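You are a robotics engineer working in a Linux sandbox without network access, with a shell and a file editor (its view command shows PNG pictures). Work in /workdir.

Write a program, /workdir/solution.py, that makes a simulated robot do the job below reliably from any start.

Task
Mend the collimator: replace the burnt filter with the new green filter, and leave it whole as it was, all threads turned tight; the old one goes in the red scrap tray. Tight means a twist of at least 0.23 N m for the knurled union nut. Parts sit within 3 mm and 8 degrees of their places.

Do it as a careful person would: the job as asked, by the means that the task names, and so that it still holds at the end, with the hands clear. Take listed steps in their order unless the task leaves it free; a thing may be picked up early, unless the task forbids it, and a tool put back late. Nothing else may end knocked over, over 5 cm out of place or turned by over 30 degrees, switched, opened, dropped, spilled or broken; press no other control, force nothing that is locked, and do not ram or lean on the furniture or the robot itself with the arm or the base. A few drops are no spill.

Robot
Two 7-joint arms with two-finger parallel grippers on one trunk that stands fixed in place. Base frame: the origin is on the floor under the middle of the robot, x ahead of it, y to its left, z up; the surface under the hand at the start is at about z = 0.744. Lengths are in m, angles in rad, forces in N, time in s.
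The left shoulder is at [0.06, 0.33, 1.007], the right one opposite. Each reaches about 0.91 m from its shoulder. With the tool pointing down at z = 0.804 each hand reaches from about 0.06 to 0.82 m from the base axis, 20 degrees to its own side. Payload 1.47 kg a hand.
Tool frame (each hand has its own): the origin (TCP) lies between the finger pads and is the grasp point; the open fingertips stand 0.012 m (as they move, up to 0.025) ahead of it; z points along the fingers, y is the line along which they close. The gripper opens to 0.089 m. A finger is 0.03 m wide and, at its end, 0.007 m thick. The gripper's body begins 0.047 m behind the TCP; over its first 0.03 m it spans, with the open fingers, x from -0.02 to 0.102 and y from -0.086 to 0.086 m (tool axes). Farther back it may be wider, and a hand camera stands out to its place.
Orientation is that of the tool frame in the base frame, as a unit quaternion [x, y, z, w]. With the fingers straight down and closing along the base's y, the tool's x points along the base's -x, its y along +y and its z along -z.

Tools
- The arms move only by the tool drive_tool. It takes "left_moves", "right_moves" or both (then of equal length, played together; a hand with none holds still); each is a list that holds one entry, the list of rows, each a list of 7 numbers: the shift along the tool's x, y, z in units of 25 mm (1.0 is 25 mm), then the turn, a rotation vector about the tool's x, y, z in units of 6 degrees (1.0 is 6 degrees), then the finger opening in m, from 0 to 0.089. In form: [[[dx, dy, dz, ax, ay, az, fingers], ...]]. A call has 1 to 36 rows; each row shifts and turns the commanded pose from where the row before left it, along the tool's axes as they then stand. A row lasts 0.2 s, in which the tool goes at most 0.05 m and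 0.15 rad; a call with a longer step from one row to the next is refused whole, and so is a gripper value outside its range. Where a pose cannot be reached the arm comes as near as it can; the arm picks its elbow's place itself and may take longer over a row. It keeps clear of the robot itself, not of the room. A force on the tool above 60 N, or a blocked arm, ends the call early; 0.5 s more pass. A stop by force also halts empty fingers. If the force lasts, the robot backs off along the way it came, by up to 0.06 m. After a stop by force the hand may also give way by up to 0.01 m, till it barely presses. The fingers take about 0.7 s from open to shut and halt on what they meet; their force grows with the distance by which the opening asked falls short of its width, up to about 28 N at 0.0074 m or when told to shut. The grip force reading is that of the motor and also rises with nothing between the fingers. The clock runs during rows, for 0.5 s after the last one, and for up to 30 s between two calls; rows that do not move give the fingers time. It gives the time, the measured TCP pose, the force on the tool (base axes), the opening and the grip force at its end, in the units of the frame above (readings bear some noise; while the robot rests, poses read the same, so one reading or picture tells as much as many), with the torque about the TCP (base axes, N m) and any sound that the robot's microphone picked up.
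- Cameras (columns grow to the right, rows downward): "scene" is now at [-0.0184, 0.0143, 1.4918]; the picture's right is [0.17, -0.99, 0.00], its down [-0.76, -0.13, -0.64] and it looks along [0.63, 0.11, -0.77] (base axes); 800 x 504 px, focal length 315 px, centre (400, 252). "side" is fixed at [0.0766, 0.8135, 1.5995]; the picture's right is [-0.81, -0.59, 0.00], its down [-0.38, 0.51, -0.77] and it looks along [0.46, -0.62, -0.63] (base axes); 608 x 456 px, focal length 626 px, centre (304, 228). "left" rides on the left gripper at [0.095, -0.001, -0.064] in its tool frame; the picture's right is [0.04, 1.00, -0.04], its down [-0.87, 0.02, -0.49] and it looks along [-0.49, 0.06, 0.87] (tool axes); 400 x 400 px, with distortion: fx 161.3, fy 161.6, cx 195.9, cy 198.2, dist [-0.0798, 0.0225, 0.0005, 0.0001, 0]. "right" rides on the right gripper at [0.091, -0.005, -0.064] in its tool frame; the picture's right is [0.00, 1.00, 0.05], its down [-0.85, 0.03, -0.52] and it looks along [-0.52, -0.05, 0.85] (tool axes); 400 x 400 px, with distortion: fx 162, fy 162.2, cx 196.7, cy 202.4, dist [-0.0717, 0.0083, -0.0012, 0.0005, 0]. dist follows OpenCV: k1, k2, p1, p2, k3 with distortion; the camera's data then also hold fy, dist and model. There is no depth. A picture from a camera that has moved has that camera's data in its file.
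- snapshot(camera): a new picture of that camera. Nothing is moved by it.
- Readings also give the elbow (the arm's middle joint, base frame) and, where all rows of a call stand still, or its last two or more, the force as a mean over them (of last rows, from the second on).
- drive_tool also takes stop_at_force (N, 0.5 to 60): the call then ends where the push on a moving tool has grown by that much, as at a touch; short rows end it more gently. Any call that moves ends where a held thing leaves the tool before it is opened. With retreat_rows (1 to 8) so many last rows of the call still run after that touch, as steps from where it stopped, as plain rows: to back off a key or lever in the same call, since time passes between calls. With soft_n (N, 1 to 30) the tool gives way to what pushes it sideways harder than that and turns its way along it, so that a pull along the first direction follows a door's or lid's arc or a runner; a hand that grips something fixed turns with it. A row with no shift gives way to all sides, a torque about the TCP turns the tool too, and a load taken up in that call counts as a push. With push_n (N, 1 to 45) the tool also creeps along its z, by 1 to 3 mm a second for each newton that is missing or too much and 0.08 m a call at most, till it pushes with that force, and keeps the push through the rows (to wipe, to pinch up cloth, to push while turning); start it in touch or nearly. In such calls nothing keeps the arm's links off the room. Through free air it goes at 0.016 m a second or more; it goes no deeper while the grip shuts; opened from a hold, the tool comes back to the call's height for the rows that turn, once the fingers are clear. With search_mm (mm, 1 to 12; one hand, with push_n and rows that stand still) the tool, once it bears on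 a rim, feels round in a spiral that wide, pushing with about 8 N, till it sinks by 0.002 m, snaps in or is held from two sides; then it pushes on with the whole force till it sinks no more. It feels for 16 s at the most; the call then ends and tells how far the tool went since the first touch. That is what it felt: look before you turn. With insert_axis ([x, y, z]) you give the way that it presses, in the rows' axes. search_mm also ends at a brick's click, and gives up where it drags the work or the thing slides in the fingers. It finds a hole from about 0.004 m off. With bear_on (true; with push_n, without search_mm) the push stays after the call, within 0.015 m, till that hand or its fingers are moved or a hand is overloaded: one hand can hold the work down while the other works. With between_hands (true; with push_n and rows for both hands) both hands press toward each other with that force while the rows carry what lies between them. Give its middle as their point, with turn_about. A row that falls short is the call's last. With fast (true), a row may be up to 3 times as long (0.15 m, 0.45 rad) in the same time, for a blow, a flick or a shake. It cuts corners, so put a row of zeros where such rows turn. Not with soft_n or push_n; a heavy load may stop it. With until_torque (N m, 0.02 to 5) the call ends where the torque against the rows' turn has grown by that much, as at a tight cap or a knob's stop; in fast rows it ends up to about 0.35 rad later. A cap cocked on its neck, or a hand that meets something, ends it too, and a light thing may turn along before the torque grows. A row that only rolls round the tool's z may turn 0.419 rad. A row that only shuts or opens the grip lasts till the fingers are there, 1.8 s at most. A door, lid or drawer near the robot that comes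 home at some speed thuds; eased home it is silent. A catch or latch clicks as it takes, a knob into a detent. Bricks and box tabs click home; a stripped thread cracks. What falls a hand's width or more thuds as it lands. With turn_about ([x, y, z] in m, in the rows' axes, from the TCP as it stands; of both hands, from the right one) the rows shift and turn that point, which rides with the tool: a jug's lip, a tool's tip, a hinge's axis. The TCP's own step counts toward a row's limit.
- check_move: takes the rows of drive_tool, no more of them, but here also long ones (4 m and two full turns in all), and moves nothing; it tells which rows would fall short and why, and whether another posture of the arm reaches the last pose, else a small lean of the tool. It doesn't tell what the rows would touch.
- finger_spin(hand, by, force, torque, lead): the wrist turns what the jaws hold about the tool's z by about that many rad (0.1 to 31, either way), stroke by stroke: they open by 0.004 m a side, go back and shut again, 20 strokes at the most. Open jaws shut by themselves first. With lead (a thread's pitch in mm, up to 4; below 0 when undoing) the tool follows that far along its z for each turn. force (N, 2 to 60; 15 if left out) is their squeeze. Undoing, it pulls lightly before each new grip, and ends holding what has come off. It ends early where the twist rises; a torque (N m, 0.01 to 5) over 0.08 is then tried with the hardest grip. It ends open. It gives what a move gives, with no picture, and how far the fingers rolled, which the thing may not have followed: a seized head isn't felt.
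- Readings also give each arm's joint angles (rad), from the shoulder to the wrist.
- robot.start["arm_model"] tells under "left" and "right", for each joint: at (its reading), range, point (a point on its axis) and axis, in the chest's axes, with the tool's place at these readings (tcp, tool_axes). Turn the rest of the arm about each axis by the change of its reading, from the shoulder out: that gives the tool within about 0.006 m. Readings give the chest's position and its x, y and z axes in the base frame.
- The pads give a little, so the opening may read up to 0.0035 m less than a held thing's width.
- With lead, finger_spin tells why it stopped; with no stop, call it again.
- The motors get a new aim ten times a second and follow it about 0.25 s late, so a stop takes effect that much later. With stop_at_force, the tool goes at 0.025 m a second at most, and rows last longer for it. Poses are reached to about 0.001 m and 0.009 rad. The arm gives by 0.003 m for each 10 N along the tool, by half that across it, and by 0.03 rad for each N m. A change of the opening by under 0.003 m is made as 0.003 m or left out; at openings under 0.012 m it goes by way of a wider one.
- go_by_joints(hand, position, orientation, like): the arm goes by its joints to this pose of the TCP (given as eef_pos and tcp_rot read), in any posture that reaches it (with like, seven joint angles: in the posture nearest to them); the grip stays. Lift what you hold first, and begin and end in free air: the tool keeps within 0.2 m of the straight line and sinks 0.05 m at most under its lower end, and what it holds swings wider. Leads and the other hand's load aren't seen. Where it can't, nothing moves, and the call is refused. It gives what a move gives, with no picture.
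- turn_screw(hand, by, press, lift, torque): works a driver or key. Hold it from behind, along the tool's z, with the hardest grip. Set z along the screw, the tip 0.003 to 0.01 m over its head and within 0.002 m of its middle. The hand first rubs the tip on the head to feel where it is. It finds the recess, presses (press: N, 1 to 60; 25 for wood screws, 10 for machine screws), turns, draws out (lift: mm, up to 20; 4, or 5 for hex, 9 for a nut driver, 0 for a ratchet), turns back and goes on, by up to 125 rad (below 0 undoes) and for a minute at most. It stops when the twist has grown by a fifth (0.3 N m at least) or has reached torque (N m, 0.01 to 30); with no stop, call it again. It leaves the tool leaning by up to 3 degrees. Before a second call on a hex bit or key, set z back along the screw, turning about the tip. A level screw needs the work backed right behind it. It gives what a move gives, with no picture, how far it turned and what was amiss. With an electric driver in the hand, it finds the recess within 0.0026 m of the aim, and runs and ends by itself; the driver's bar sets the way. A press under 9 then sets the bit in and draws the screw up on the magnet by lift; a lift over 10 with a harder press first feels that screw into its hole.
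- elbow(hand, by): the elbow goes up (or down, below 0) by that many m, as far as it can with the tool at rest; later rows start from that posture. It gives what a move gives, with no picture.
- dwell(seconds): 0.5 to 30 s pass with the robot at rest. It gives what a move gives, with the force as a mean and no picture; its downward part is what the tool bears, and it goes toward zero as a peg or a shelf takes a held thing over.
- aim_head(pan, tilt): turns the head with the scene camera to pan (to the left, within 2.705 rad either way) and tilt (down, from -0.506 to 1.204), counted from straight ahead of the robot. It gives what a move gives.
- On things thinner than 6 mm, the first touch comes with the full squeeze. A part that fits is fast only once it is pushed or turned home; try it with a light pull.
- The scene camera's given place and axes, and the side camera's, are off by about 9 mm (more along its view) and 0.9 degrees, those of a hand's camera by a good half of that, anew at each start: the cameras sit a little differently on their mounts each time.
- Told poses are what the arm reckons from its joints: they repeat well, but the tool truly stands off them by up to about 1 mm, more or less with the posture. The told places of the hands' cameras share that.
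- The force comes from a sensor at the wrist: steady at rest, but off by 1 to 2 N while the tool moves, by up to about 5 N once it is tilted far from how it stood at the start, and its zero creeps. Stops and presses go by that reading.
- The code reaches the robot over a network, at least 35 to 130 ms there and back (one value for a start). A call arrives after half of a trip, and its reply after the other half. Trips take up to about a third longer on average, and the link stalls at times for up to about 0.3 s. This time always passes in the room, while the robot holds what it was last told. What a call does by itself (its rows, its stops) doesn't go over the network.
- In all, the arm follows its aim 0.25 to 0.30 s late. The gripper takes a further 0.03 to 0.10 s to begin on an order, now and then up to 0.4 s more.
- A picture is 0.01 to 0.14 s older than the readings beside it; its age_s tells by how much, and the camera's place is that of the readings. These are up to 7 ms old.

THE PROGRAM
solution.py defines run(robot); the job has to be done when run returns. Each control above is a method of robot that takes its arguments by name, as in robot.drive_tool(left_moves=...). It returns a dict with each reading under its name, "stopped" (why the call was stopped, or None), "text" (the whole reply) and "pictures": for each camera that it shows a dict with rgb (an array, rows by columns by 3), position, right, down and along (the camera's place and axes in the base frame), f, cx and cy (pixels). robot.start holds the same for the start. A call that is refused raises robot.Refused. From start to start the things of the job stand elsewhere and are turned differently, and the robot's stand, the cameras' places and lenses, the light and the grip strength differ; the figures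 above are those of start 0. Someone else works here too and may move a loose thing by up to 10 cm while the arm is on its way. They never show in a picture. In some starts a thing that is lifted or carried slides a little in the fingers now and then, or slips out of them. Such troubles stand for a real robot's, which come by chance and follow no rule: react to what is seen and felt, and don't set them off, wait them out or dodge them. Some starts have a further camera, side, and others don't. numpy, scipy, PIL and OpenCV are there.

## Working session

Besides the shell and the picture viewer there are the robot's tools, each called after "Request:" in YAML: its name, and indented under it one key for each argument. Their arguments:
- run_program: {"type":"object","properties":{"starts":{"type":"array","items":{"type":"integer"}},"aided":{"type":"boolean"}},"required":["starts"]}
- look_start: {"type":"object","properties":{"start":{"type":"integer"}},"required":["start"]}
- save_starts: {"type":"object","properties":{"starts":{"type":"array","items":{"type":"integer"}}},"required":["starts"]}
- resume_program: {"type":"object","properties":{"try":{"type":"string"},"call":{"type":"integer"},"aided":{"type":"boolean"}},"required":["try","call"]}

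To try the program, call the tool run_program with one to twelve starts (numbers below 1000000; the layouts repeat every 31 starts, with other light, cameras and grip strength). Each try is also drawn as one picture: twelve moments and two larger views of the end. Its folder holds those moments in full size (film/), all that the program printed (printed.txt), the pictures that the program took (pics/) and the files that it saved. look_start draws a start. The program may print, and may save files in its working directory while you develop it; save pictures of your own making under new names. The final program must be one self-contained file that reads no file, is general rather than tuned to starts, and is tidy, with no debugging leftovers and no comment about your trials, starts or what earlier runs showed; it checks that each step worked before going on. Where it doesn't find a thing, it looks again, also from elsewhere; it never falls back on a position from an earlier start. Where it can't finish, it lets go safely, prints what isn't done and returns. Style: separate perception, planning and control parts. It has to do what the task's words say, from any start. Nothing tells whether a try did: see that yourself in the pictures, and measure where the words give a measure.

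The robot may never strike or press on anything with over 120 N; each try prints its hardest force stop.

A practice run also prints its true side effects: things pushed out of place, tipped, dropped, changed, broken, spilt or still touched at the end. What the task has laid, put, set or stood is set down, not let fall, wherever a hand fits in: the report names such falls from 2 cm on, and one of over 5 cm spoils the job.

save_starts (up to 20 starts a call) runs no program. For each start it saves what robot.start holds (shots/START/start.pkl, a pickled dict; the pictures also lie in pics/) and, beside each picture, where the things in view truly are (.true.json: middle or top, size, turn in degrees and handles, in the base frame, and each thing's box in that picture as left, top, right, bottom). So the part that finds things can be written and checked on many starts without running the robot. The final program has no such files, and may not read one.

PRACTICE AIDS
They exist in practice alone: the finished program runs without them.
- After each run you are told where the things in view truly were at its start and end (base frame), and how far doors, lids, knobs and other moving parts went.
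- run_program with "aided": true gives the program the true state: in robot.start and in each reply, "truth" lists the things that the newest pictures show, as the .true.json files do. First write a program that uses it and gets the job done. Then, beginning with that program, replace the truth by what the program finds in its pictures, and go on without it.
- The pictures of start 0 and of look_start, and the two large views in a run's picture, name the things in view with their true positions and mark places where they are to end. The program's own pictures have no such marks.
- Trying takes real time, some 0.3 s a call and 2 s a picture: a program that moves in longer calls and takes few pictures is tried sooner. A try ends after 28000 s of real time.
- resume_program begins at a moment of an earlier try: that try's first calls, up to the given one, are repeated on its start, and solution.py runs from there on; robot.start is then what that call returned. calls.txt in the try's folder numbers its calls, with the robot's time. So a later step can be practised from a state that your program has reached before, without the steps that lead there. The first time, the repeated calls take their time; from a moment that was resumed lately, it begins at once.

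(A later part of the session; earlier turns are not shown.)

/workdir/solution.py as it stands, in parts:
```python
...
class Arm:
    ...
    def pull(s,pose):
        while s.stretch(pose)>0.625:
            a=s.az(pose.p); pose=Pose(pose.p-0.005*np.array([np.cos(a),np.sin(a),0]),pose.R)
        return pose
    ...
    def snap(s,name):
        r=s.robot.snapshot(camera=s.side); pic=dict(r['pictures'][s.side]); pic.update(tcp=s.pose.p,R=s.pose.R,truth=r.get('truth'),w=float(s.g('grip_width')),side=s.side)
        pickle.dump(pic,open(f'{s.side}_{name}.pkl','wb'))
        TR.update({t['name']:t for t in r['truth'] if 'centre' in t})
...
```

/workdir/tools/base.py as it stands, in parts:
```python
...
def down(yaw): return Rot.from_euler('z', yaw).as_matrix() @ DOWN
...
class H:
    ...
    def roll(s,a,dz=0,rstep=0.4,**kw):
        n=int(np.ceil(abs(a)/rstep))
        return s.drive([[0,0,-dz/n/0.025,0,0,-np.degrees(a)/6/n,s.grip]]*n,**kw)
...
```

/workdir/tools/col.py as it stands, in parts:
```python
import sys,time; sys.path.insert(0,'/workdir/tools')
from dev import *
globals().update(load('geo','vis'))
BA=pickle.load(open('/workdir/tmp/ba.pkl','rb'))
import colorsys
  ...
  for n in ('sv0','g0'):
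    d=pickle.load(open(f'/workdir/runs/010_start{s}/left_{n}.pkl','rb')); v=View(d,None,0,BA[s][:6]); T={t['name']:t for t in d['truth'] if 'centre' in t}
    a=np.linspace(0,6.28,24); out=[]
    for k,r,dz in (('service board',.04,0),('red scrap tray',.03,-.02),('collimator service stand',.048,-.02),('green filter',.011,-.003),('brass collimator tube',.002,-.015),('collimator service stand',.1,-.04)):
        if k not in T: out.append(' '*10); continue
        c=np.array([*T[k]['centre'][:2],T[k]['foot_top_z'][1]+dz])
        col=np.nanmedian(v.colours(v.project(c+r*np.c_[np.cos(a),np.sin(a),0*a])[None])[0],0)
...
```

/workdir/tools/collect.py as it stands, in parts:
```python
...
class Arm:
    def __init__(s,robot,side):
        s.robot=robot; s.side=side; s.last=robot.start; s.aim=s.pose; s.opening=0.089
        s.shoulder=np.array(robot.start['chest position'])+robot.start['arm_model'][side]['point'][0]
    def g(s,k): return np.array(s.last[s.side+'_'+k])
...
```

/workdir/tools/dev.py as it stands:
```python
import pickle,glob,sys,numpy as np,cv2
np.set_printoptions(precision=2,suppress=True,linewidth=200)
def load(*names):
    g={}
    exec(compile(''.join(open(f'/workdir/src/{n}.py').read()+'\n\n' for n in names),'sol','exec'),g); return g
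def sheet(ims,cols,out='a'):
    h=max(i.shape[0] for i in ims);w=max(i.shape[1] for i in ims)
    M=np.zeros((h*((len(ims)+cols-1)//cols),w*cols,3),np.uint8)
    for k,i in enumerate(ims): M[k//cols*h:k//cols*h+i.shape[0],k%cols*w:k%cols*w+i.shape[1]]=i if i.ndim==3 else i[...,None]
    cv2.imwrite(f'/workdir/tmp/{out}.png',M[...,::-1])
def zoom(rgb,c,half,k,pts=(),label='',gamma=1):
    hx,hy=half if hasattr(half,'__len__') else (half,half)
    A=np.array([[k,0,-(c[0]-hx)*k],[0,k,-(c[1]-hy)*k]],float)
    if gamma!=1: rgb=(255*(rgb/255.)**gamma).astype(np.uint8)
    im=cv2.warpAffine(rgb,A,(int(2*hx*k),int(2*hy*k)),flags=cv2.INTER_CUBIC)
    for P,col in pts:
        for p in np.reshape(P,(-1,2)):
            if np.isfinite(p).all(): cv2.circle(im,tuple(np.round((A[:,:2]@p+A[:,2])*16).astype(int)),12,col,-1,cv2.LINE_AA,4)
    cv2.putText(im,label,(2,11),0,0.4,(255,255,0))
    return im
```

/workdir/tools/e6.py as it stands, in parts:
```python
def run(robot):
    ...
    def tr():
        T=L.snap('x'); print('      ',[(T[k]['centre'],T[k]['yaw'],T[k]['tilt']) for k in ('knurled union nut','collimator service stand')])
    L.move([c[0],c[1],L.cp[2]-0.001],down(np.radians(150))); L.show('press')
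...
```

View /workdir/tmp/a.png

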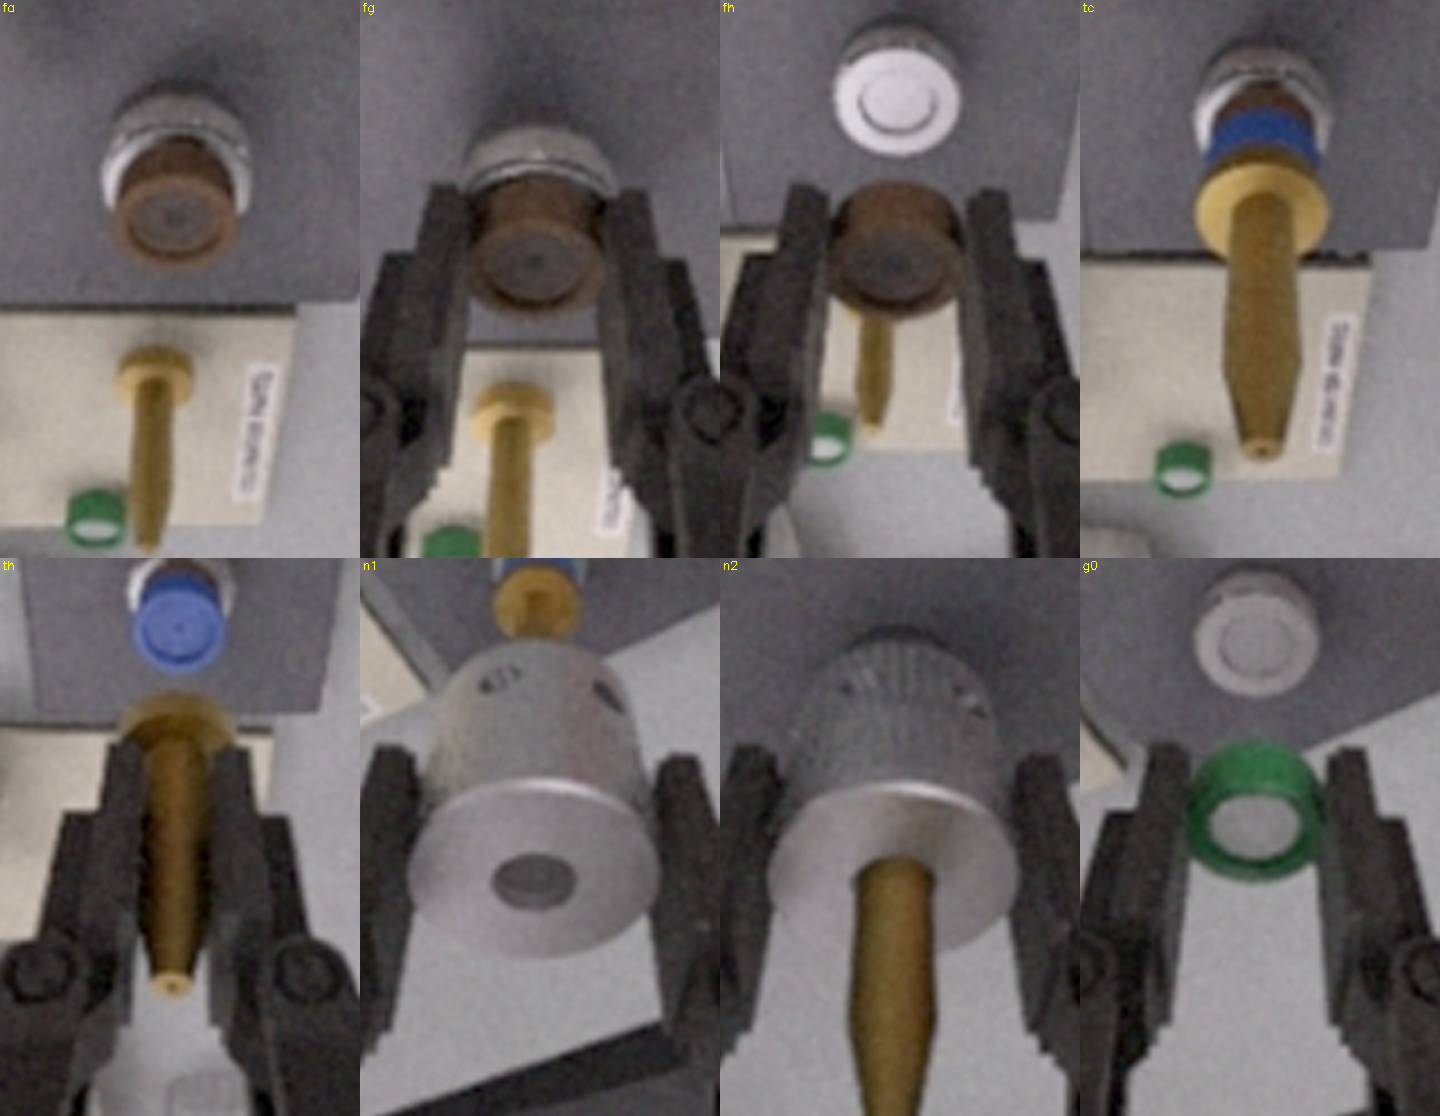

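```bash
cd /workdir && cat > src/geo.py <<'E'
"""Mends the collimator: takes it apart, scraps the burnt filter, fits the green one and tightens the nut."""

from collections import namedtuple
from itertools import product

import cv2
import numpy as np
from scipy.ndimage import gaussian_filter1d
from scipy.spatial.transform import Rotation

# ======================================================================================================================
# Geometry
# ======================================================================================================================

UP = np.array([0.0, 0.0, 1.0])
Pose = namedtuple("Pose", "p R")


def unit(v):
    return v / np.linalg.norm(v)


def turn(rotvec):
    return cv2.Rodrigues(np.asarray(rotvec, float))[0]


def rotvec_of(R):
    return Rotation.from_matrix(R).as_rotvec()


def wrap(angle):
    return (angle + np.pi) % (2 * np.pi) - np.pi


def bearing(v):
    return np.arctan2(v[1], v[0])


def toward(angle):
    return np.array([np.cos(angle), np.sin(angle), 0.0])


def at_level(point, z):
    return np.array([point[0], point[1], z])


def apart(a, b):
    """Distance as seen from above."""
    return np.linalg.norm((np.asarray(a) - b)[..., :2], axis=-1)


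def placed(points, pose):
    return np.asarray(points) @ pose.R.T + pose.p


def raised(pose, dz):
    return Pose(pose.p + dz * UP, pose.R)


def chained(frame, pose):
    return Pose(placed(pose.p, frame), frame.R @ pose.R)


def relative(frame, pose):
    return Pose((pose.p - frame.p) @ frame.R, frame.R.T @ pose.R)


def swing_to(axis):
    """Rotation vector of the shortest turn that takes UP to the axis."""
    return toward(bearing(axis) + np.pi / 2) * np.arctan2(np.hypot(*axis[:2]), axis[2])


def lean_of(pose):
    return np.linalg.norm(swing_to(pose.R[:, 2]))


def tool_axes(heading, tilt=0.0):
    """Tool pointing down, its camera toward the heading, its fingers tilted that way."""
    return turn(heading * UP) @ turn([0.0, -tilt, 0.0]) @ np.diag([1.0, -1.0, -1.0])


def split_axes(R):
    """A tool orientation as (swing away from straight down, heading)."""
    swing = swing_to(-R[:, 2])
    return swing, bearing(turn(-swing) @ R[:, 0])


def lathe(*profile):
    """Points of a convex solid of revolution, from its (radius, height) pairs in mm."""
    angles = np.linspace(0, 2 * np.pi, 36, endpoint=False)
    return np.array([r * toward(a) + z * UP for r, z in profile for a in angles]) / 1000


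def box(*spans):
    return np.array(list(product(*spans)), float)


def tip_ahead(opening):
    """How far the fingertips stand ahead of the TCP."""
    return np.sqrt(0.055 ** 2 - (opening / 2 - 0.009) ** 2) - 0.030
E
cat > src/vis.py <<'E'
# ======================================================================================================================
# Perception: pictures, and fitting outlines to their edges
# ======================================================================================================================

CELL = 0.002
PLAN = np.stack(np.meshgrid(np.arange(0.2, 0.98, CELL), np.arange(-0.56, 0.56, CELL)), -1)

# Convex pieces at a pose in a view. The tint (weights of R, G, B) is higher inside them than around them; without one,
# any edge counts. The cover holds the outlines of what may hide them.
Body = namedtuple("Body", "view pieces pose tint cover")


class View:
    """One picture of a hand camera. The mount (shift and turn in the camera's axes) corrects its told place."""

    def __init__(self, picture, tool, opening, mount):
        self.picture, self.tool, self.opening, self.mount = picture, tool, opening, mount
        self.rgb = picture["rgb"] = np.asarray(picture["rgb"], np.float32)
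        axes = np.column_stack([picture[key] for key in ("right", "down", "along")])
        self.p = np.array(picture["position"]) + axes @ mount[:3]
        self.R = axes @ turn(mount[3:])
        self.focal = np.array([picture["f"], picture.get("fy", picture["f"])])
        self.centre = np.array([picture["cx"], picture["cy"]])
        self.distortion = np.array(picture.get("dist", np.zeros(5)), float)

    def remounted(self, change):
        return View(self.picture, self.tool, self.opening, self.mount + change)

    def straight(self, points):
        """Pixels as a lens without distortion would give them."""
        local = (np.asarray(points) - self.p) @ self.R
        return local[..., :2] / np.maximum(local[..., 2:], 0.005) * self.focal + self.centre

    def project(self, points):
        x, y = np.moveaxis((self.straight(points) - self.centre) / self.focal, -1, 0)
        k1, k2, p1, p2, k3 = self.distortion
        r2 = np.minimum(x * x + y * y, 4.0)
        radial = 1 + r2 * (k1 + r2 * (k2 + r2 * k3)) + 2 * (p1 * y + p2 * x)
        return np.stack([x * radial + p2 * r2, y * radial + p1 * r2], -1) * self.focal + self.centre

    def colours(self, pixels):
        """Colours at a grid of pixels, nan outside the picture."""
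        return cv2.remap(self.rgb, pixels.clip(-9, 9999).astype(np.float32), None, cv2.INTER_LINEAR,
                         borderValue=(np.nan,) * 3)

    def plan(self, z):
        """The picture laid on the level z, in the cells of PLAN."""
        return self.colours(self.project(np.dstack([PLAN, np.full(PLAN.shape[:2], z)])))

    def hull(self, points, pose):
        return cv2.convexHull(self.straight(placed(points, pose)).astype(np.float32))[:, 0]

    def fingers(self):
        """Poses of the fingertips' inner faces, with y pointing outward."""
        return [chained(self.tool, Pose([0, side * (self.opening / 2 + 0.00015), tip_ahead(self.opening) - 0.0019],
                                        np.diag([1, side, 1]))) for side in (1, -1)]

    def hand(self):
        """Outlines of the gripper."""
        return [self.hull(PALM, self.tool)] + [self.hull(piece, pose) for pose in self.fingers()
                                               for piece in (FINGER, FINGER_RIB, KNUCKLE)]


def covered(pixels, hulls, margin):
    """Which pixels lie in any of the convex hulls, or within the margin of one."""
    inside = np.zeros(len(pixels), bool)
    for hull in hulls:
        sides = np.roll(hull, -1, 0) - hull
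        normals = sides[:, ::-1] * [1, -1] / (np.linalg.norm(sides, axis=1, keepdims=True) + 1e-9)
        inside |= (pixels @ normals.T - (hull * normals).sum(1)).max(1) < margin
    return inside


def outline(body):
    """Visible points of a body's silhouette: their places on the body, their pixels and outward normals."""
    view, found = body.view, []
    hulls = [view.hull(piece, body.pose) for piece in body.pieces]
    for k, piece in enumerate(body.pieces):
        corners = view.straight(placed(piece, body.pose))
        order = cv2.convexHull(corners.astype(np.float32), returnPoints=False)[:, 0]
        order = np.append(order, order[0])
        sides = np.diff(corners[order], axis=0)
        lengths = np.linalg.norm(sides, axis=1) + 1e-9
        ends = np.append(0, np.cumsum(lengths))
        marks = np.linspace(0, ends[-1], int(np.clip(ends[-1] / 1.5, 12, 160)), endpoint=False)
        points = np.column_stack([np.interp(marks, ends, column) for column in piece[order].T])
        normals = (sides[:, ::-1] * [1, -1] / lengths[:, None])[np.searchsorted(ends, marks, "right") - 1]
        pixels, straight = view.project(placed(points, body.pose)), view.straight(placed(points, body.pose))
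        seen = ~covered(straight, hulls[:k] + hulls[k + 1:], 0.3) & ~covered(straight, body.cover, 2.0)
        seen &= ((pixels > 4) & (pixels < np.array(view.rgb.shape[1::-1]) - 5)).all(1)
        found.append((points[seen], pixels[seen], normals[seen]))
    return [np.concatenate(column) for column in zip(*found)]


def match_edges(body, reach):
    """For each outline point, the steepest edge within so many pixels along its normal, and how much it counts."""
    points, pixels, normals = outline(body)
    if not len(points):
        return points, pixels, normals, np.zeros(0)
    steps = np.arange(-reach - 1.0, reach + 1.01, 0.5)
    colours = body.view.colours(pixels[:, None] + steps[:, None] * normals[:, None])
    change = np.nan_to_num(2 * gaussian_filter1d(colours, 1.6, axis=1, order=1, mode="nearest"))
    fall = np.linalg.norm(change, axis=2) if body.tint is None else -change @ body.tint
    rows = np.arange(len(points))
    peak = 2 + np.argmax((fall * np.exp(-0.5 * (steps / reach) ** 2))[:, 2:-2], 1)
    peak += np.argmax([fall[rows, peak + k] for k in (-1, 0, 1)], 0) - 1
    before, top, after = (fall[rows, peak + k] for k in (-1, 0, 1))
    offset = steps[peak] + 0.25 * np.clip((after - before) / np.maximum(2 * top - before - after, 1e-6), -1, 1)
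    typical = np.clip(np.percentile(top, 70), 10 if body.tint is None else 5, 15)
    weight = np.clip(2.5 * top / typical - 0.4, 0, 1) * (top >= np.maximum(before, after))
    return points, pixels + offset[:, None] * normals, normals, weight


def fit(model, spread, reaches=(6, 4, 2.5, 2, 2)):
    """Fits the bodies of model(x) to the edges in their pictures, from x = 0 with the given spread.

    Gives x and the share of the outlines that lies on edges.
    """
    spread = np.asarray(spread, float)
    x = np.zeros(len(spread))

    def misses(x):
        return np.concatenate([((body.view.project(placed(points, body.pose)) - pixels) * normals).sum(1)
                               for body, (points, pixels, normals, _) in zip(model(x * spread), edges)])

    for reach in reaches:
        edges = [match_edges(body, reach) for body in model(x * spread)]
        counts = np.concatenate([edge[3] for edge in edges])
        miss = misses(x)
        slope = np.column_stack([(misses(x + 0.01 * d) - miss) / 0.01 for d in np.eye(len(x))])
        step = np.zeros(len(x))
        for width in np.geomspace(reach, reach / 3, 4):
            weight = counts / (1 + ((miss + slope @ step) / width) ** 2) ** 2
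            step = -np.linalg.solve(slope.T * weight @ slope + np.eye(len(x)), slope.T * weight @ miss + x)
        x = x + step
    return x * spread, (counts / (1 + misses(x) ** 4)).sum() / max(len(counts), 24)


def patches(plan, tint):
    """Patches of a plan that stand out in a tint, at several thresholds: (middle, sides, yaw, fill, colour)."""
    level = cv2.GaussianBlur(plan @ tint / (plan.sum(2) + 60), (0, 0), 0.8)
    for cut in np.linspace(np.nanmedian(level), np.nanmax(level), 16)[1:-1]:
        for contour in cv2.findContours(np.uint8(level > cut), cv2.RETR_LIST, cv2.CHAIN_APPROX_NONE)[0]:
            middle, sides, angle = cv2.minAreaRect(contour)
            if 0.008 < min(sides) * CELL and max(sides) * CELL < 0.24:
                inside = cv2.drawContours(np.zeros(level.shape, np.uint8), [contour], 0, 1, -1) & (level > cut)
                yield (PLAN[0, 0] + np.array(middle) * CELL, (np.array(sides) + 1) * CELL, np.radians(angle),
                       cv2.contourArea(cv2.convexHull(contour)) / np.prod(sides), plan[inside > 0].mean(0))
E
cat > src/things.py <<'E'
# ======================================================================================================================
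# Perception: the things of the job
# ======================================================================================================================

FINGER = box((-0.01475, 0.01475), (0, 0.00725), (-0.036, 0))
FINGER_RIB = box((-0.007, 0.013), (0.004, 0.012), (-0.045, -0.014))
KNUCKLE = np.vstack([box((-0.018, 0.018), (0.002, 0.019), (-0.033,)), box((-0.018, 0.018), (0.0, 0.04), (-0.06,))])
PALM = box((-0.04, 0.06), (-0.07, 0.07), (-0.065, -0.047))


class Colour(namedtuple("Colour", "tint hue span saturation")):
    def matches(self, rgb):
        hue, saturation, _ = cv2.cvtColor(np.float32(rgb)[None, None], cv2.COLOR_RGB2HSV)[0, 0]
        return abs((hue - self.hue + 180) % 360 - 180) <= self.span and np.prod(saturation - self.saturation) <= 0


DARK = Colour(np.array([-0.33, -0.33, -0.33]), 0, 180, np.array([0.0, 0.3]))
CREAM = Colour(np.array([0.7, 0.4, -0.9]), 48, 35, np.array([0.06, 0.4]))
RED = Colour(np.array([1.0, -0.8, -0.2]), 0, 22, np.array([0.5, 1.0]))
GREEN = Colour(np.array([-0.9, 1.0, -0.3]), 125, 45, np.array([0.16, 1.0]))
BLUE = Colour(np.array([-0.6, -0.4, 1.0]), 222, 30, np.array([0.25, 1.0]))
BROWN = Colour(np.array([1.0, -0.2, -1.2]), 20, 17, np.array([0.22, 0.8]))
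BRASS = Colour(np.array([0.7, 0.4, -1.4]), 40, 15, np.array([0.4, 1.0]))
STEEL = Colour(None, 0, 180, np.array([0.0, 0.25]))

# Nominal shapes in mm: convex pieces, the hole that shows in the top, the width between the jaws, the height at which
# they pinch and how far the fingertips go past it. The collimator's true scale is measured.
Shape = namedtuple("Shape", "profiles hole width pinch bite")
RING = Shape([[(9, 0), (9, 3)], [(13, 3), (13, 14.9)]], None, 26, 10, 5)
TUBE = Shape([[(9, 0), (9, 3)], [(13, 3), (13, 8)], [(6, 8), (6, 47), (2.7, 59.9)]], None, 12.5, 32, 12)
NUT = Shape([[(21.9, 0), (21.9, 45.4)]], 7, 44, 35, 11)
BOSS = lathe((16.5, 18), (16.5, 39))
SEAT_HEIGHT, RING_STEP, SPIGOT, NUT_HEIGHT = 0.036, 0.0119, 0.003, 0.0311


class Part:
    """A round part. Its pose has the origin in the middle of its foot and z along its axis."""

    def __init__(self, name, shape, colour):
        self.name, self.shape, self.colour, self.pose = name, shape, colour, None
        self.resize(1.0)

    def resize(self, scale):
        shape = self.shape
        self.pieces = [lathe(*profile) * scale for profile in shape.profiles]
        self.points = np.concatenate(self.pieces)
        self.radius, _, self.height = self.points.max(0)
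        self.width, self.pinch, self.bite = np.array([shape.width, shape.pinch, shape.bite]) * scale / 1000

    @property
    def middle(self):
        return placed(self.height / 2 * UP, self.pose)

    @property
    def upright(self):
        return lean_of(self.pose) < 0.01

    def bodies(self, view, pose, cover):
        bodies = [Body(view, self.pieces, pose, self.colour.tint, cover)]
        if self.shape.hole:
            rim = self.points[self.points[:, 2] == self.height]
            hole = rim * [self.shape.hole * 2 / self.shape.width, self.shape.hole * 2 / self.shape.width, 1]
            if unit(view.p - placed(self.height * UP, pose)) @ pose.R[:, 2] < 0.3:
                cover = [view.hull(self.points, pose)]
            bodies += [Body(view, [rim], pose, None, cover), Body(view, [hole], pose, DARK.tint, cover)]
        return bodies

    def shows(self, view, pose):
        """Whether the picture has the part's colour just inside its outline."""
        _, pixels, normals = outline(Body(view, self.pieces[-2:], pose, None, view.hand()))
        if len(pixels) < 12:
            return False
        return self.colour.matches(np.median(view.colours((pixels - 2 * normals)[None])[0], 0))


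class Slab:
    """A flat rectangular thing on the table. Its pose has the origin in the middle of its underside."""

    def __init__(self, name, colour, sides, height, floor):
        self.name, self.colour, self.sides, self.floor = name, colour, sides, floor
        self.size, self.pose = np.array([*sides, height]), None

    @property
    def top(self):
        """The level on which things rest."""
        return self.pose.p[2] + self.floor * self.size[2]

    def beyond(self, points):
        """How far points lie outside the edges; below 0 inside."""
        return (np.abs((points[..., :2] - self.pose.p[:2]) @ self.pose.R[:2, :2]) - self.size[:2] / 2).max(-1)

    def body(self, view, pose, size, cover):
        corners = box((-0.5, 0.5), (-0.5, 0.5), (1,) if self.colour is CREAM else (0, 1))
        return Body(view, [corners], Pose(pose.p, pose.R * size), self.colour.tint, cover)

    def find(self, views, table):
        """Looks for the slab in the newest view and checks it in all of them."""
        found, hands = [], [view.hand() for view in views]
        for middle, sides, yaw, fill, colour in patches(views[-1].plan(table + self.size[2]), self.colour.tint):
            if fill > 0.8 and self.sides[0] < min(sides) and max(sides) < self.sides[1] and self.colour.matches(colour):
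                def guess(x):
                    return (Pose(at_level(middle, table) + x[:3], turn((yaw + x[3]) * UP)),
                            np.append(sides + x[4:], self.size[2]))

                x, share = fit(lambda x: [self.body(view, *guess(x), hand) for view, hand in zip(views, hands)],
                               [0.003, 0.003, 0.002, 0.03, 0.003, 0.003])
                found.append((share - 10 * max(0, abs(x[2]) - 0.02), *guess(x)))
        share, pose, size = max(found, key=lambda entry: entry[0], default=(0, None, None))
        if share < 0.45:
            return False
        if self.pose is None:
            self.pose, self.size = pose, size
        else:
            crosswise = (size[0] > size[1]) != (self.size[0] > self.size[1])
            self.pose = Pose(at_level(pose.p, table), turn(crosswise * np.pi / 2 * UP) @ pose.R)
        return True


def finger_bodies(view):
    return [Body(view, [FINGER], pose, DARK.tint, [view.hull(FINGER_RIB, pose), view.hull(KNUCKLE, pose)])
            for pose in view.fingers()]


def mount_from_fingers(views):
    """How a camera's mount has to change for the fingers to appear where they do."""
    found = []
    for start in box((-0.007, 0, 0.007), (-0.007, 0, 0.007), (0,), (0,), (0,), (0,)):
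        x, share = fit(lambda x: [body for view in views for body in finger_bodies(view.remounted(start + x))],
                       [0.005] * 3 + [0.001] * 3, (12, 8, 5, 3, 2, 2))
        found.append((share, start + x))
    return max(found, key=lambda entry: entry[0])[1]


class Scene:
    """What is known of the table and the things on it."""

    def __init__(self):
        self.table, self.scale = 0.744, 1.0
        self.plate = Slab("service stand", DARK, (0.09, 0.145), 0.018, 1.0)
        self.board = Slab("service board", CREAM, (0.11, 0.21), 0.008, 1.0)
        self.tray = Slab("scrap tray", RED, (0.085, 0.145), 0.028, 0.15)
        self.slabs = [self.plate, self.board, self.tray]
        self.nut, self.tube = Part("union nut", NUT, STEEL), Part("collimator tube", TUBE, BRASS)
        self.disc, self.old = Part("pinhole disc", RING, BLUE), Part("burnt filter", RING, BROWN)
        self.new = Part("green filter", RING, GREEN)
        self.parts = [self.new, self.old, self.disc, self.tube, self.nut]
        self.stack = [self.old, self.disc, self.tube, self.nut]
        self.free = np.zeros(PLAN.shape[:2], np.uint8)
        self.strangers = np.zeros((0, 2))

    def seat(self, part):
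        """Where the foot of a part is on the stand, or will be if it goes on next."""
        layer = self.stack.index(part) if part in self.stack else len(self.stack)
        return self.plate.pose.p + self.scale * (NUT_HEIGHT if part is self.nut else SEAT_HEIGHT + layer * RING_STEP) * UP

    def restack(self):
        for part in self.stack:
            part.pose = Pose(self.seat(part), np.eye(3))

    def level(self, point, margin=0.0):
        """Height of the surface under a point."""
        return max([self.table] + [slab.top for slab in self.slabs if slab.beyond(point) < margin])

    def cover(self, view, behind=None):
        """Outlines of the hand and the parts, or of only those that may hide a given part."""
        limit = np.inf if behind is None else np.linalg.norm(behind.middle - view.p)
        return view.hand() + [view.hull(piece, part.pose) for part in self.parts
                              if part.pose and np.linalg.norm(part.middle - view.p) < limit
                              for piece in part.pieces[-1 if self.nut in self.stack else 0:]]

    def measure(self, views_of_hands):
        """Fits the slabs, the whole collimator and the cameras' mounts together; gives the mounts' changes."""
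        nut_top, barrel = lathe((21.9, 76.5)), lathe((6, 76.5), (6, 106.8), (2.7, 119.7))
        if self.plate.size[0] < self.plate.size[1]:
            self.plate.pose = Pose(self.plate.pose.p, turn(np.pi / 2 * UP) @ self.plate.pose.R)
        self.table, self.scale = self.plate.pose.p[2], self.plate.size[:2].sum() / 0.23
        self.restack()
        covers = [[self.cover(view) for view in views] for views in views_of_hands]

        def layout(x):
            table, scale = self.table + x[0], self.scale + x[1]
            sizes = [scale * np.array([0.12, 0.11, 0.018]) + [x[2], x[2], 0], self.board.size + [*x[3:5], 0]]
            poses = [Pose(at_level(slab.pose.p[:2] + change[:2], table), turn(change[2] * UP) @ slab.pose.R)
                     for slab, change in zip(self.slabs, (x[5:8], x[8:11]))]
            return table, scale, list(zip(self.slabs, poses, sizes))

        def model(x):
            _, scale, slabs = layout(x)
            stand, bodies = Pose(slabs[0][1].p, scale * np.eye(3)), []
            for views, hidden, change in zip(views_of_hands, covers, x[12:].reshape(-1, 6)):
                for view, cover in zip(views, hidden):
                    view = view.remounted(change)
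                    bodies += finger_bodies(view) + [slab.body(view, pose, size, cover) for slab, pose, size in slabs]
                    bodies += [Body(view, [nut_top], raised(stand, x[11]), -DARK.tint, [view.hull(barrel, stand)]),
                               Body(view, [barrel], stand, BRASS.tint, [])]
            return bodies

        spread = [0.003, 0.02, 0.0003, 0.003, 0.003] + [0.003, 0.003, 0.03] * 2 + [0.0003]
        x, share = fit(model, spread + ([0.002] * 3 + [0.005] * 3) * len(views_of_hands))
        self.table, self.scale, slabs = layout(x)
        for slab, slab.pose, slab.size in slabs:
            pass
        self.tray.pose = Pose(at_level(self.tray.pose.p, self.table), self.tray.pose.R)
        for part in self.parts:
            part.resize(self.scale)
        self.restack()
        return x[12:].reshape(-1, 6), share

    def bare(self, view):
        """Cells in which a view shows the smooth table around the slabs."""
        plan = np.log(cv2.GaussianBlur(view.plan(self.table), (0, 0), 1.3) + 10)
        outside = np.min([slab.beyond(PLAN) for slab in self.slabs], 0)
        around = (outside > 0.02) & (outside < 0.05)
        change = plan - np.nanmedian(plan[around], 0)
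        slope = np.linalg.norm(np.gradient(plan.mean(2)), axis=0)
        plain = (np.ptp(change, axis=2) < 0.09) & (np.abs(change.mean(2) + 0.15) < 0.4) & (slope < 0.03)
        _, labels = cv2.connectedComponents(cv2.morphologyEx(np.uint8(plain), cv2.MORPH_OPEN, np.ones((5, 5))))
        return np.isin(labels, labels[around & (labels > 0)])

    def map_strangers(self, views):
        """Notes the border of the free table; anything may stand beyond it."""
        known = np.min([slab.beyond(PLAN) for slab in self.slabs], 0) < 0.008
        known |= np.linalg.norm(PLAN - self.new.middle[:2], axis=2) < 0.035
        free = np.any([self.bare(view) for view in views], 0) | known
        self.free = cv2.morphologyEx(np.uint8(free), cv2.MORPH_CLOSE, np.ones((7, 7)))
        contours = cv2.findContours(self.free, cv2.RETR_LIST, cv2.CHAIN_APPROX_NONE)[0]
        self.strangers = PLAN[0, 0] + CELL * np.concatenate([contour[::6, 0] for contour in contours])
E
cat > tools/t_survey.py <<'E'
import sys,time; sys.path.insert(0,'/workdir/tools')
from dev import *
globals().update(load('geo','vis','things'))
BA=pickle.load(open('/workdir/tmp/ba.pkl','rb')); ims=[]
for s in BA:
    t0=time.time()
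    D=[pickle.load(open(f'/workdir/runs/010_start{s}/left_{n}.pkl','rb')) for n in ('sv0','sv1','cal0')]
    T={}
    for d in D: T.update({t['name']:t for t in d['truth'] if 'centre' in t})
    V=[View(d,Pose(d['tcp'],d['R']),d['w'],np.zeros(6)) for d in D]
    m=mount_from_fingers(V[:2]); V=[v.remounted(m) for v in V]; t1=time.time()
    S=Scene(); ok=[sl.find(V[:2],S.table) for sl in S.slabs]; t2=time.time()
    if not all(ok): print(s,ok); continue
    ms,sh=S.measure([V]); V=[v.remounted(ms[0]) for v in V]
    st=T['collimator service stand']
    print(s,'t %.1f %.1f %.1f'%(t1-t0,t2-t1,time.time()-t2),'sh %.2f'%sh,'dm',(V[0].mount-BA[s][:6])*1e3,'st',(S.plate.pose.p-[*st['centre'][:2],st['foot_top_z'][0]])*1e3,'sc %.3f'%(S.scale-st['size'][0]/.12),'bd',(S.board.pose.p-T['service board']['centre'])[:2]*1e3,'tr',(S.tray.pose.p-T['red scrap tray']['centre'])[:2]*1e3)
    S.new.pose=Pose(np.array(T['green filter']['centre']),np.eye(3)); S.map_strangers(V)
    im=np.nan_to_num(V[0].plan(S.table)).astype(np.uint8); im[S.free==0]=im[S.free==0]//2+np.uint8([100,0,100])
    ims.append(cv2.resize(im.transpose(1,0,2)[::-1,::-1],None,fx=.7,fy=.7,interpolation=cv2.INTER_AREA))
sheet(ims,4)
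E
python3 tools/t_survey.py
```

```text
0 t 0.2 0.4 0.2 sh 0.93 dm [-0.35  0.47 -0.12  3.9  -0.83  0.89] st [ 1.    0.05 -0.95] sc 0.006 bd [0.68 1.11] tr [ 0.25 -0.69]
1 t 0.2 0.4 0.1 sh 0.93 dm [ 0.13  0.17  0.93  1.09 -1.41  1.91] st [ 0.41  0.81 -1.21] sc 0.003 bd [0.79 1.25] tr [2.42 1.11]
2 t 0.2 0.3 0.2 sh 0.93 dm [-0.08  0.14 -0.03  1.38 -0.13  0.75] st [-0.23  0.13 -1.43] sc -0.002 bd [ 0.15 -0.19] tr [-0.79  4.76]
4 t 0.2 0.3 0.2 sh 0.93 dm [-0.01  0.42  0.1   1.09 -1.66 -1.82] st [-0.16 -0.28 -1.19] sc 0.004 bd [-0.09  0.46] tr [1.45 0.24]
36 t 0.2 0.3 0.2 sh 0.86 dm [-0.74  1.28 -1.24  3.51 -4.18 -0.98] st [ 0.51 -0.26 -0.8 ] sc -0.003 bd [0.26 0.65] tr [-0.04 -1.43]
9 t 0.2 0.3 0.1 sh 0.92 dm [-0.39  0.26  0.07  0.88 -0.24  0.38] st [-0.12  0.35 -0.11] sc -0.004 bd [ 0.26 -0.48] tr [-0.42  3.34]
15 t 0.2 0.3 0.2 sh 0.86 dm [ 0.08 -0.16  1.73  3.16 -3.68  0.24] st [ 0.08 -0.76 -2.98] sc 0.008 bd [0.13 1.26] tr [-1.09  0.47]
16 t 0.2 0.3 0.1 sh 0.68 dm [  1.25   1.66  -0.09  10.41 -11.76  -7.37] st [ 151.71 -404.56    3.54] sc 0.013 bd [2.01 2.96] tr [-0.35  0.05]
20 t 0.2 0.3 0.1 sh 0.85 dm [ 0.04 -0.05 -0.94  0.63 -0.28  1.43] st [ 0.15  0.75 -0.78] sc -0.001 bd [0.58 1.16] tr [-1.77 -2.01]
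22 t 0.2 0.3 0.1 sh 0.95 dm [-0.06  0.38  0.82  1.7   0.5   1.2 ] st [-0.39 -0.25  1.17] sc 0.003 bd [-0.34 -1.09] tr [1.51 1.59]
23 t 0.2 0.3 0.1 sh 0.89 dm [-0.57  0.76  0.31  4.05 -1.69 -0.05] st [ 0.12 -0.86 -1.39] sc -0.002 bd [ 0.22 -0.1 ] tr [ 1.88 -0.06]
27 t 0.2 0.3 0.1 sh 0.85 dm [-0.14  0.8  -0.26  2.82 -3.88 -0.77] st [-101.   -423.67   -0.52] sc -0.269 bd [-0.17  1.34] tr [-0.8  4.1]
```

View /workdir/tmp/a.png

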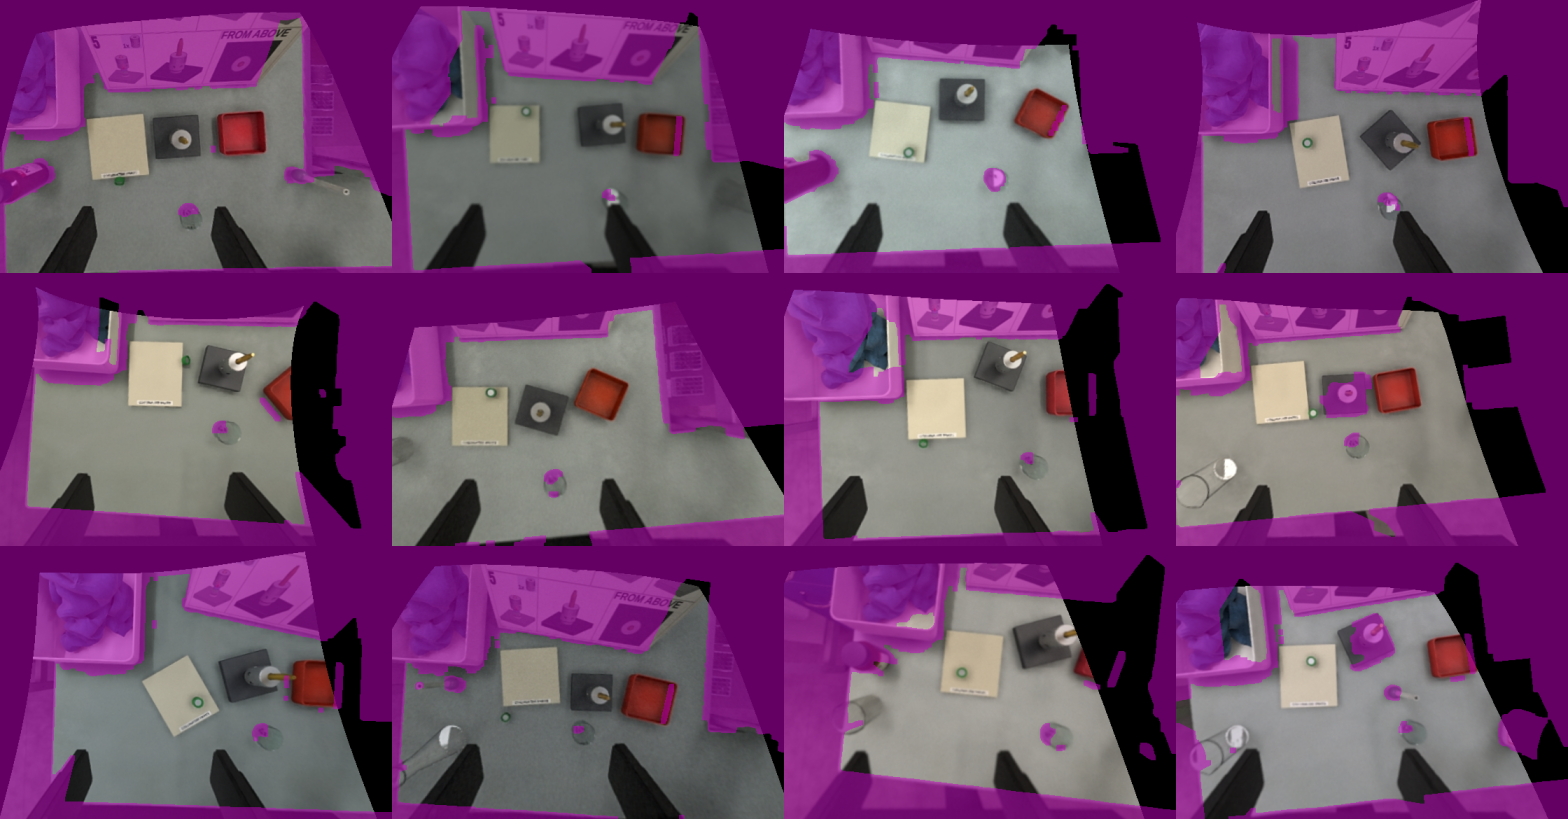

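```bash
cd /workdir && python3 - <<'E'
p='src/things.py';s=open(p).read()
# slab search moves to the scene
a=s.index('    def find(self, views, table):');b=s.index('def finger_bodies')
s=s[:a]+'''    def sightings(self, views, table):
        """Rectangles of the slab's kind in the newest view, fitted in all of them: (share, pose, size)."""
        hands = [view.hand() for view in views]
        for middle, sides, yaw, fill, colour in patches(views[-1].plan(table + self.size[2]), self.colour.tint):
            if fill > 0.8 and self.sides[0] < min(sides) and max(sides) < self.sides[1] and self.colour.matches(colour):
                def guess(x):
                    return (Pose(at_level(middle, table) + x[:3], turn((yaw + x[3]) * UP)),
                            np.append(sides + x[4:], self.size[2]))

                x, share = fit(lambda x: [self.body(view, *guess(x), hand) for view, hand in zip(views, hands)],
                               [0.003, 0.003, 0.002 * (len(views) > 1), 0.03, 0.003, 0.003])
                if share > 0.4 and abs(x[2]) < 0.025:
                    yield (share, *guess(x))


'''+s[b:]
s=s.replace('''        if self.plate.size[0] < self.plate.size[1]:
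            self.plate.pose = Pose(self.plate.pose.p, turn(np.pi / 2 * UP) @ self.plate.pose.R)
''','')
s=s.replace('''        for slab, slab.pose, slab.size in slabs:
            pass
''','''        for slab, pose, size in slabs:
            slab.pose, slab.size = pose, size
''')
s=s.replace('''    def measure(self, views_of_hands):''','''    def discover(self, slab, views):
        """Looks for a slab that isn't known yet. The stand is told from other dark things by its brass tube."""
        def has_tube(pose):
            barrel = pose.p + box(*[np.linspace(-0.008, 0.008, 5)] * 2, (0.09, 0.1, 0.11))
            return sum(map(BRASS.matches, np.nan_to_num(views[-1].colours(views[-1].project(barrel)[None])[0]))) > 3

        found = [entry for entry in slab.sightings(views, self.table) if slab is not self.plate or has_tube(entry[1])]
        if found:
            _, slab.pose, slab.size = max(found, key=lambda entry: entry[0])

    def measure(self, views_of_hands):''')
a=s.index('        return np.isin(labels')
s=s[:a]+'''        return np.isin(labels, 1 + np.flatnonzero(np.bincount(labels[around])[1:] > 0.1 * around.sum()))

    def map_strangers(self, views):
        """Notes the border of the free table near the work. Anything may stand beyond it, glass too."""
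        outside = np.min([slab.beyond(PLAN) - slab.size[2] / 2 for slab in self.slabs]
                         + [apart(PLAN, self.new.middle[:2]) - 0.025], 0)
        free = np.any([self.bare(view) for view in views], 0) & (outside < 0.075) | (outside < 0.004)
        free = cv2.morphologyEx(np.uint8(free), cv2.MORPH_CLOSE, np.ones((7, 7)))
        contours = cv2.findContours(free, cv2.RETR_LIST, cv2.CHAIN_APPROX_NONE)[0]
        self.strangers = PLAN[0, 0] + CELL * np.concatenate([contour[::6, 0] for contour in contours])

    def track(self, slab, view):
        """Finds a known slab again, where it was or else nearby; tells whether it did."""
        def guesses():
            yield slab.pose
            for _, pose, size in slab.sightings([view], self.table):
                if np.abs(size - slab.size).max() < 0.008 and apart(pose.p, slab.pose.p) < 0.2:
                    yield pose

        cover = self.cover(view)
        for guess in guesses():
            x, share = fit(lambda x: [slab.body(view, slid(guess, *x), slab.size, cover)], [0.002, 0.002, 0.02])
            if share > 0.6:
                slab.pose = slid(guess, *x)
                self.restack()
                return True
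        return False

    def follow(self, part, view):
        """Finds a part again within a few mm of where it is thought to be; tells whether it did."""
        cover = self.cover(view, behind=part)
        x, share = fit(lambda x: part.bodies(view, slid(part.pose, *x), cover), [0.002, 0.002])
        if share < part.least_share or not part.shows(view, slid(part.pose, *x)):
            return False
        part.pose = slid(part.pose, *x)
        return True

    def sort_rings(self, view):
        """Sees which of the two rings on the open stand is the upper one."""
        lower, upper = self.stack
        if lower.shows(view, upper.pose) and not upper.shows(view, upper.pose):
            self.stack.reverse()
            self.restack()

    def spots_like(self, part, view):
        """Places where a view shows a patch of a part's colour and size, the likeliest first."""
        near = part.middle if part.pose else self.board.pose.p
        level, longest = self.table + 0.004 + part.radius, np.hypot(2 * part.radius, part.height)
        others = [other.middle for other in self.parts if other.pose and other is not part]
        found = []
        for tint in ([-CREAM.tint, DARK.tint, -DARK.tint] if part.colour is STEEL else [part.colour.tint]):
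            for middle, sides, _, _, colour in patches(view.plan(level), tint):
                if part.radius < min(sides) and max(sides) < 1.4 * longest and part.colour.matches(colour):
                    middle = at_level(middle, level)
                    if all(apart(middle, known) > 0.018 for known in found + others):
                        found.append(middle)
        return sorted(found, key=lambda middle: apart(middle, near))

    def inspect(self, part, views, middle):
        """Finds how a part lies from views all round it; tells whether it is there."""
        covers = [self.cover(view, behind=part, at=middle) for view in views]
        lying = [(np.cos(lean) * UP + np.sin(lean) * toward(angle), 0.3)
                 for lean, count in ((0.5, 4), (np.pi / 2, 10)) for angle in np.arange(count) * 2 * np.pi / count]
        found = []
        for axis, play in [(UP, 0), (-UP, 0)] + lying:
            def guess(x):
                R = turn(swing_to(axis)) @ turn([x[3], x[4], 0])
                return Pose(middle + x[:3] - R[:, 2] * part.height / 2, R)

            x, share = fit(lambda x: [body for view, cover in zip(views, covers)
                                      for body in part.bodies(view, guess(x), cover)],
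                           [0.004] * 3 + [play] * 2, (10, 7, 5, 3, 2, 2))
            pose = guess(x)
            points = placed(part.points, pose)
            float_height = min(point[2] - self.level(point, -0.002) for point in points[::3])
            if all(part.shows(view, pose) for view in views[:1]):
                found.append((share - 0.2 * play - 50 * max(0, abs(float_height) - 0.002), pose))
        score, pose = max(found, key=lambda entry: entry[0], default=(0, None))
        if score > part.least_share:
            part.pose = pose
        return score > part.least_share
'''
s=s.replace('''    def cover(self, view, behind=None):
        """Outlines of the hand and the parts, or of only those that may hide a given part."""
        limit = np.inf if behind is None else np.linalg.norm(behind.middle - view.p)
        return view.hand() + [view.hull(piece, part.pose) for part in self.parts
                              if part.pose and np.linalg.norm(part.middle - view.p) < limit
''','''    def cover(self, view, behind=None, at=None):
        """Outlines of the hand and the parts, or of only those that may hide a given part."""
        limit = np.inf if behind is None else np.linalg.norm((behind.middle if at is None else at) - view.p)
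        return view.hand() + [view.hull(piece, part.pose) for part in self.parts
                              if part.pose and part is not behind and np.linalg.norm(part.middle - view.p) < limit
''')
s=s.replace("        self.free = np.zeros(PLAN.shape[:2], np.uint8)\n","")
s=s.replace("        self.resize(1.0)\n","        self.least_share = 0.3 if colour is STEEL else 0.5\n        self.resize(1.0)\n")
open(p,'w').write(s)
p='src/geo.py';s=open(p).read()
s=s.replace('''def chained(''','''def slid(pose, dx, dy, yaw=0.0):
    return Pose(pose.p + [dx, dy, 0], turn(yaw * UP) @ pose.R)


def chained(''')
open(p,'w').write(s)
p='src/vis.py';s=open(p).read()
s=s.replace('''                yield (PLAN[0, 0] + np.array(middle) * CELL, (np.array(sides) + 1) * CELL, np.radians(angle),
''','''                yield (PLAN[0, 0] + np.array(middle) * CELL, (np.sort(sides)[::-1] + 1) * CELL,
                       np.radians(angle + 90 * (sides[0] < sides[1])),
''').replace('(middle, sides, yaw, fill, colour)."""','(middle, sides, yaw, fill, colour).\n\n    The longer side comes first, and the yaw is its direction.\n    """')
open(p,'w').write(s)
E
cat > src/plan.py <<'E'
# ======================================================================================================================
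# Planning
# ======================================================================================================================

REACH = 0.627
MAX_ROLL = 2.6
ROLLS = np.linspace(-2.4, 2.4, 17)
TILTS = (0.0, 0.17, 0.34, 0.5)
HOVER = 0.04
JAW_ROOM = 0.018

Choice = namedtuple("Choice", "cost pose")
Transfer = namedtuple("Transfer", "cost arm grasp goal")
Strokes = namedtuple("Strokes", "cost arm tilt span")
NO_CHOICE = Choice(np.inf, None)


def cheapest(choices, default=NO_CHOICE):
    return min(choices, key=lambda choice: choice.cost, default=default)


def reaches(arm, pose):
    """Whether the wrist, which lies behind the TCP and beside the tool's axis, is near enough to the shoulder."""
    wrist = (pose.p - 0.247 * pose.R[:, 2] - arm.shoulder) @ pose.R
    return np.hypot(wrist[2], np.hypot(*wrist[:2]) - 0.076) <= REACH


def within_reach(arm, pose):
    for _ in range(200):
        if reaches(arm, pose):
            break
        pose = Pose(pose.p - 0.002 * toward(arm.outward(pose.p)), pose.R)
    return pose


def clearance(pose, opening, points):
    """Distance from the gripper to the nearest of the points; below 0 if one is inside it."""
    half, tip = opening / 2, tip_ahead(opening)
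    spans = np.array([[(-0.016, 0.016), (-1, half + 0.011), (-0.05, tip)],
                      [(-0.019, 0.019), (-1, half + 0.026), (-0.05, tip - 0.033)],
                      [(-0.019, 0.019), (-1, half + 0.042), (-0.08, -0.028)],
                      [(-0.025, 0.108), (-1, 0.055), (-0.25, -0.047)],
                      [(-0.05, 0.12), (-1, 0.06), (-0.25, -0.075)]])
    local = (points - pose.p) @ pose.R
    local[:, 1] = np.abs(local[:, 1])
    return np.maximum(spans[:, None, :, 0] - local, local - spans[:, None, :, 1]).max(2).min(initial=1.0)


def between(arm, start, goal, step, swing_step):
    """Even steps to a pose. The tool rolls the way round that keeps its last joint in range."""
    ends = []
    for pose in (start, goal):
        swing, heading = split_axes(pose.R)
        middle = arm.outward(pose.p) + (arm.roll if pose is arm.aim else 0)
        ends.append(np.array([*pose.p, *swing, middle + wrap(heading - middle)]))
    change = ends[1] - ends[0]
    count = 1 + int(max(np.linalg.norm(change[:3]) / step, (np.linalg.norm(change[3:6]) + abs(change[6])) / swing_step))
    return [Pose(x[:3], turn(x[3:6]) @ tool_axes(x[6])) for x in np.linspace(*ends, count + 1)[1:]]


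class Planner:
    """Chooses arms, grasps, parking places, viewpoints and ways."""

    def __init__(self, scene, arms):
        self.scene, self.arms = scene, arms

    def obstacles(self, spare=()):
        """Points on the known things, and points on whatever may stand beyond the free table."""
        scene = self.scene
        edge = np.linspace(-0.5, 0.5, 9)
        rim = np.vstack([box(edge, (-0.5, 0.5), (1,)), box((-0.5, 0.5), edge, (1,))])
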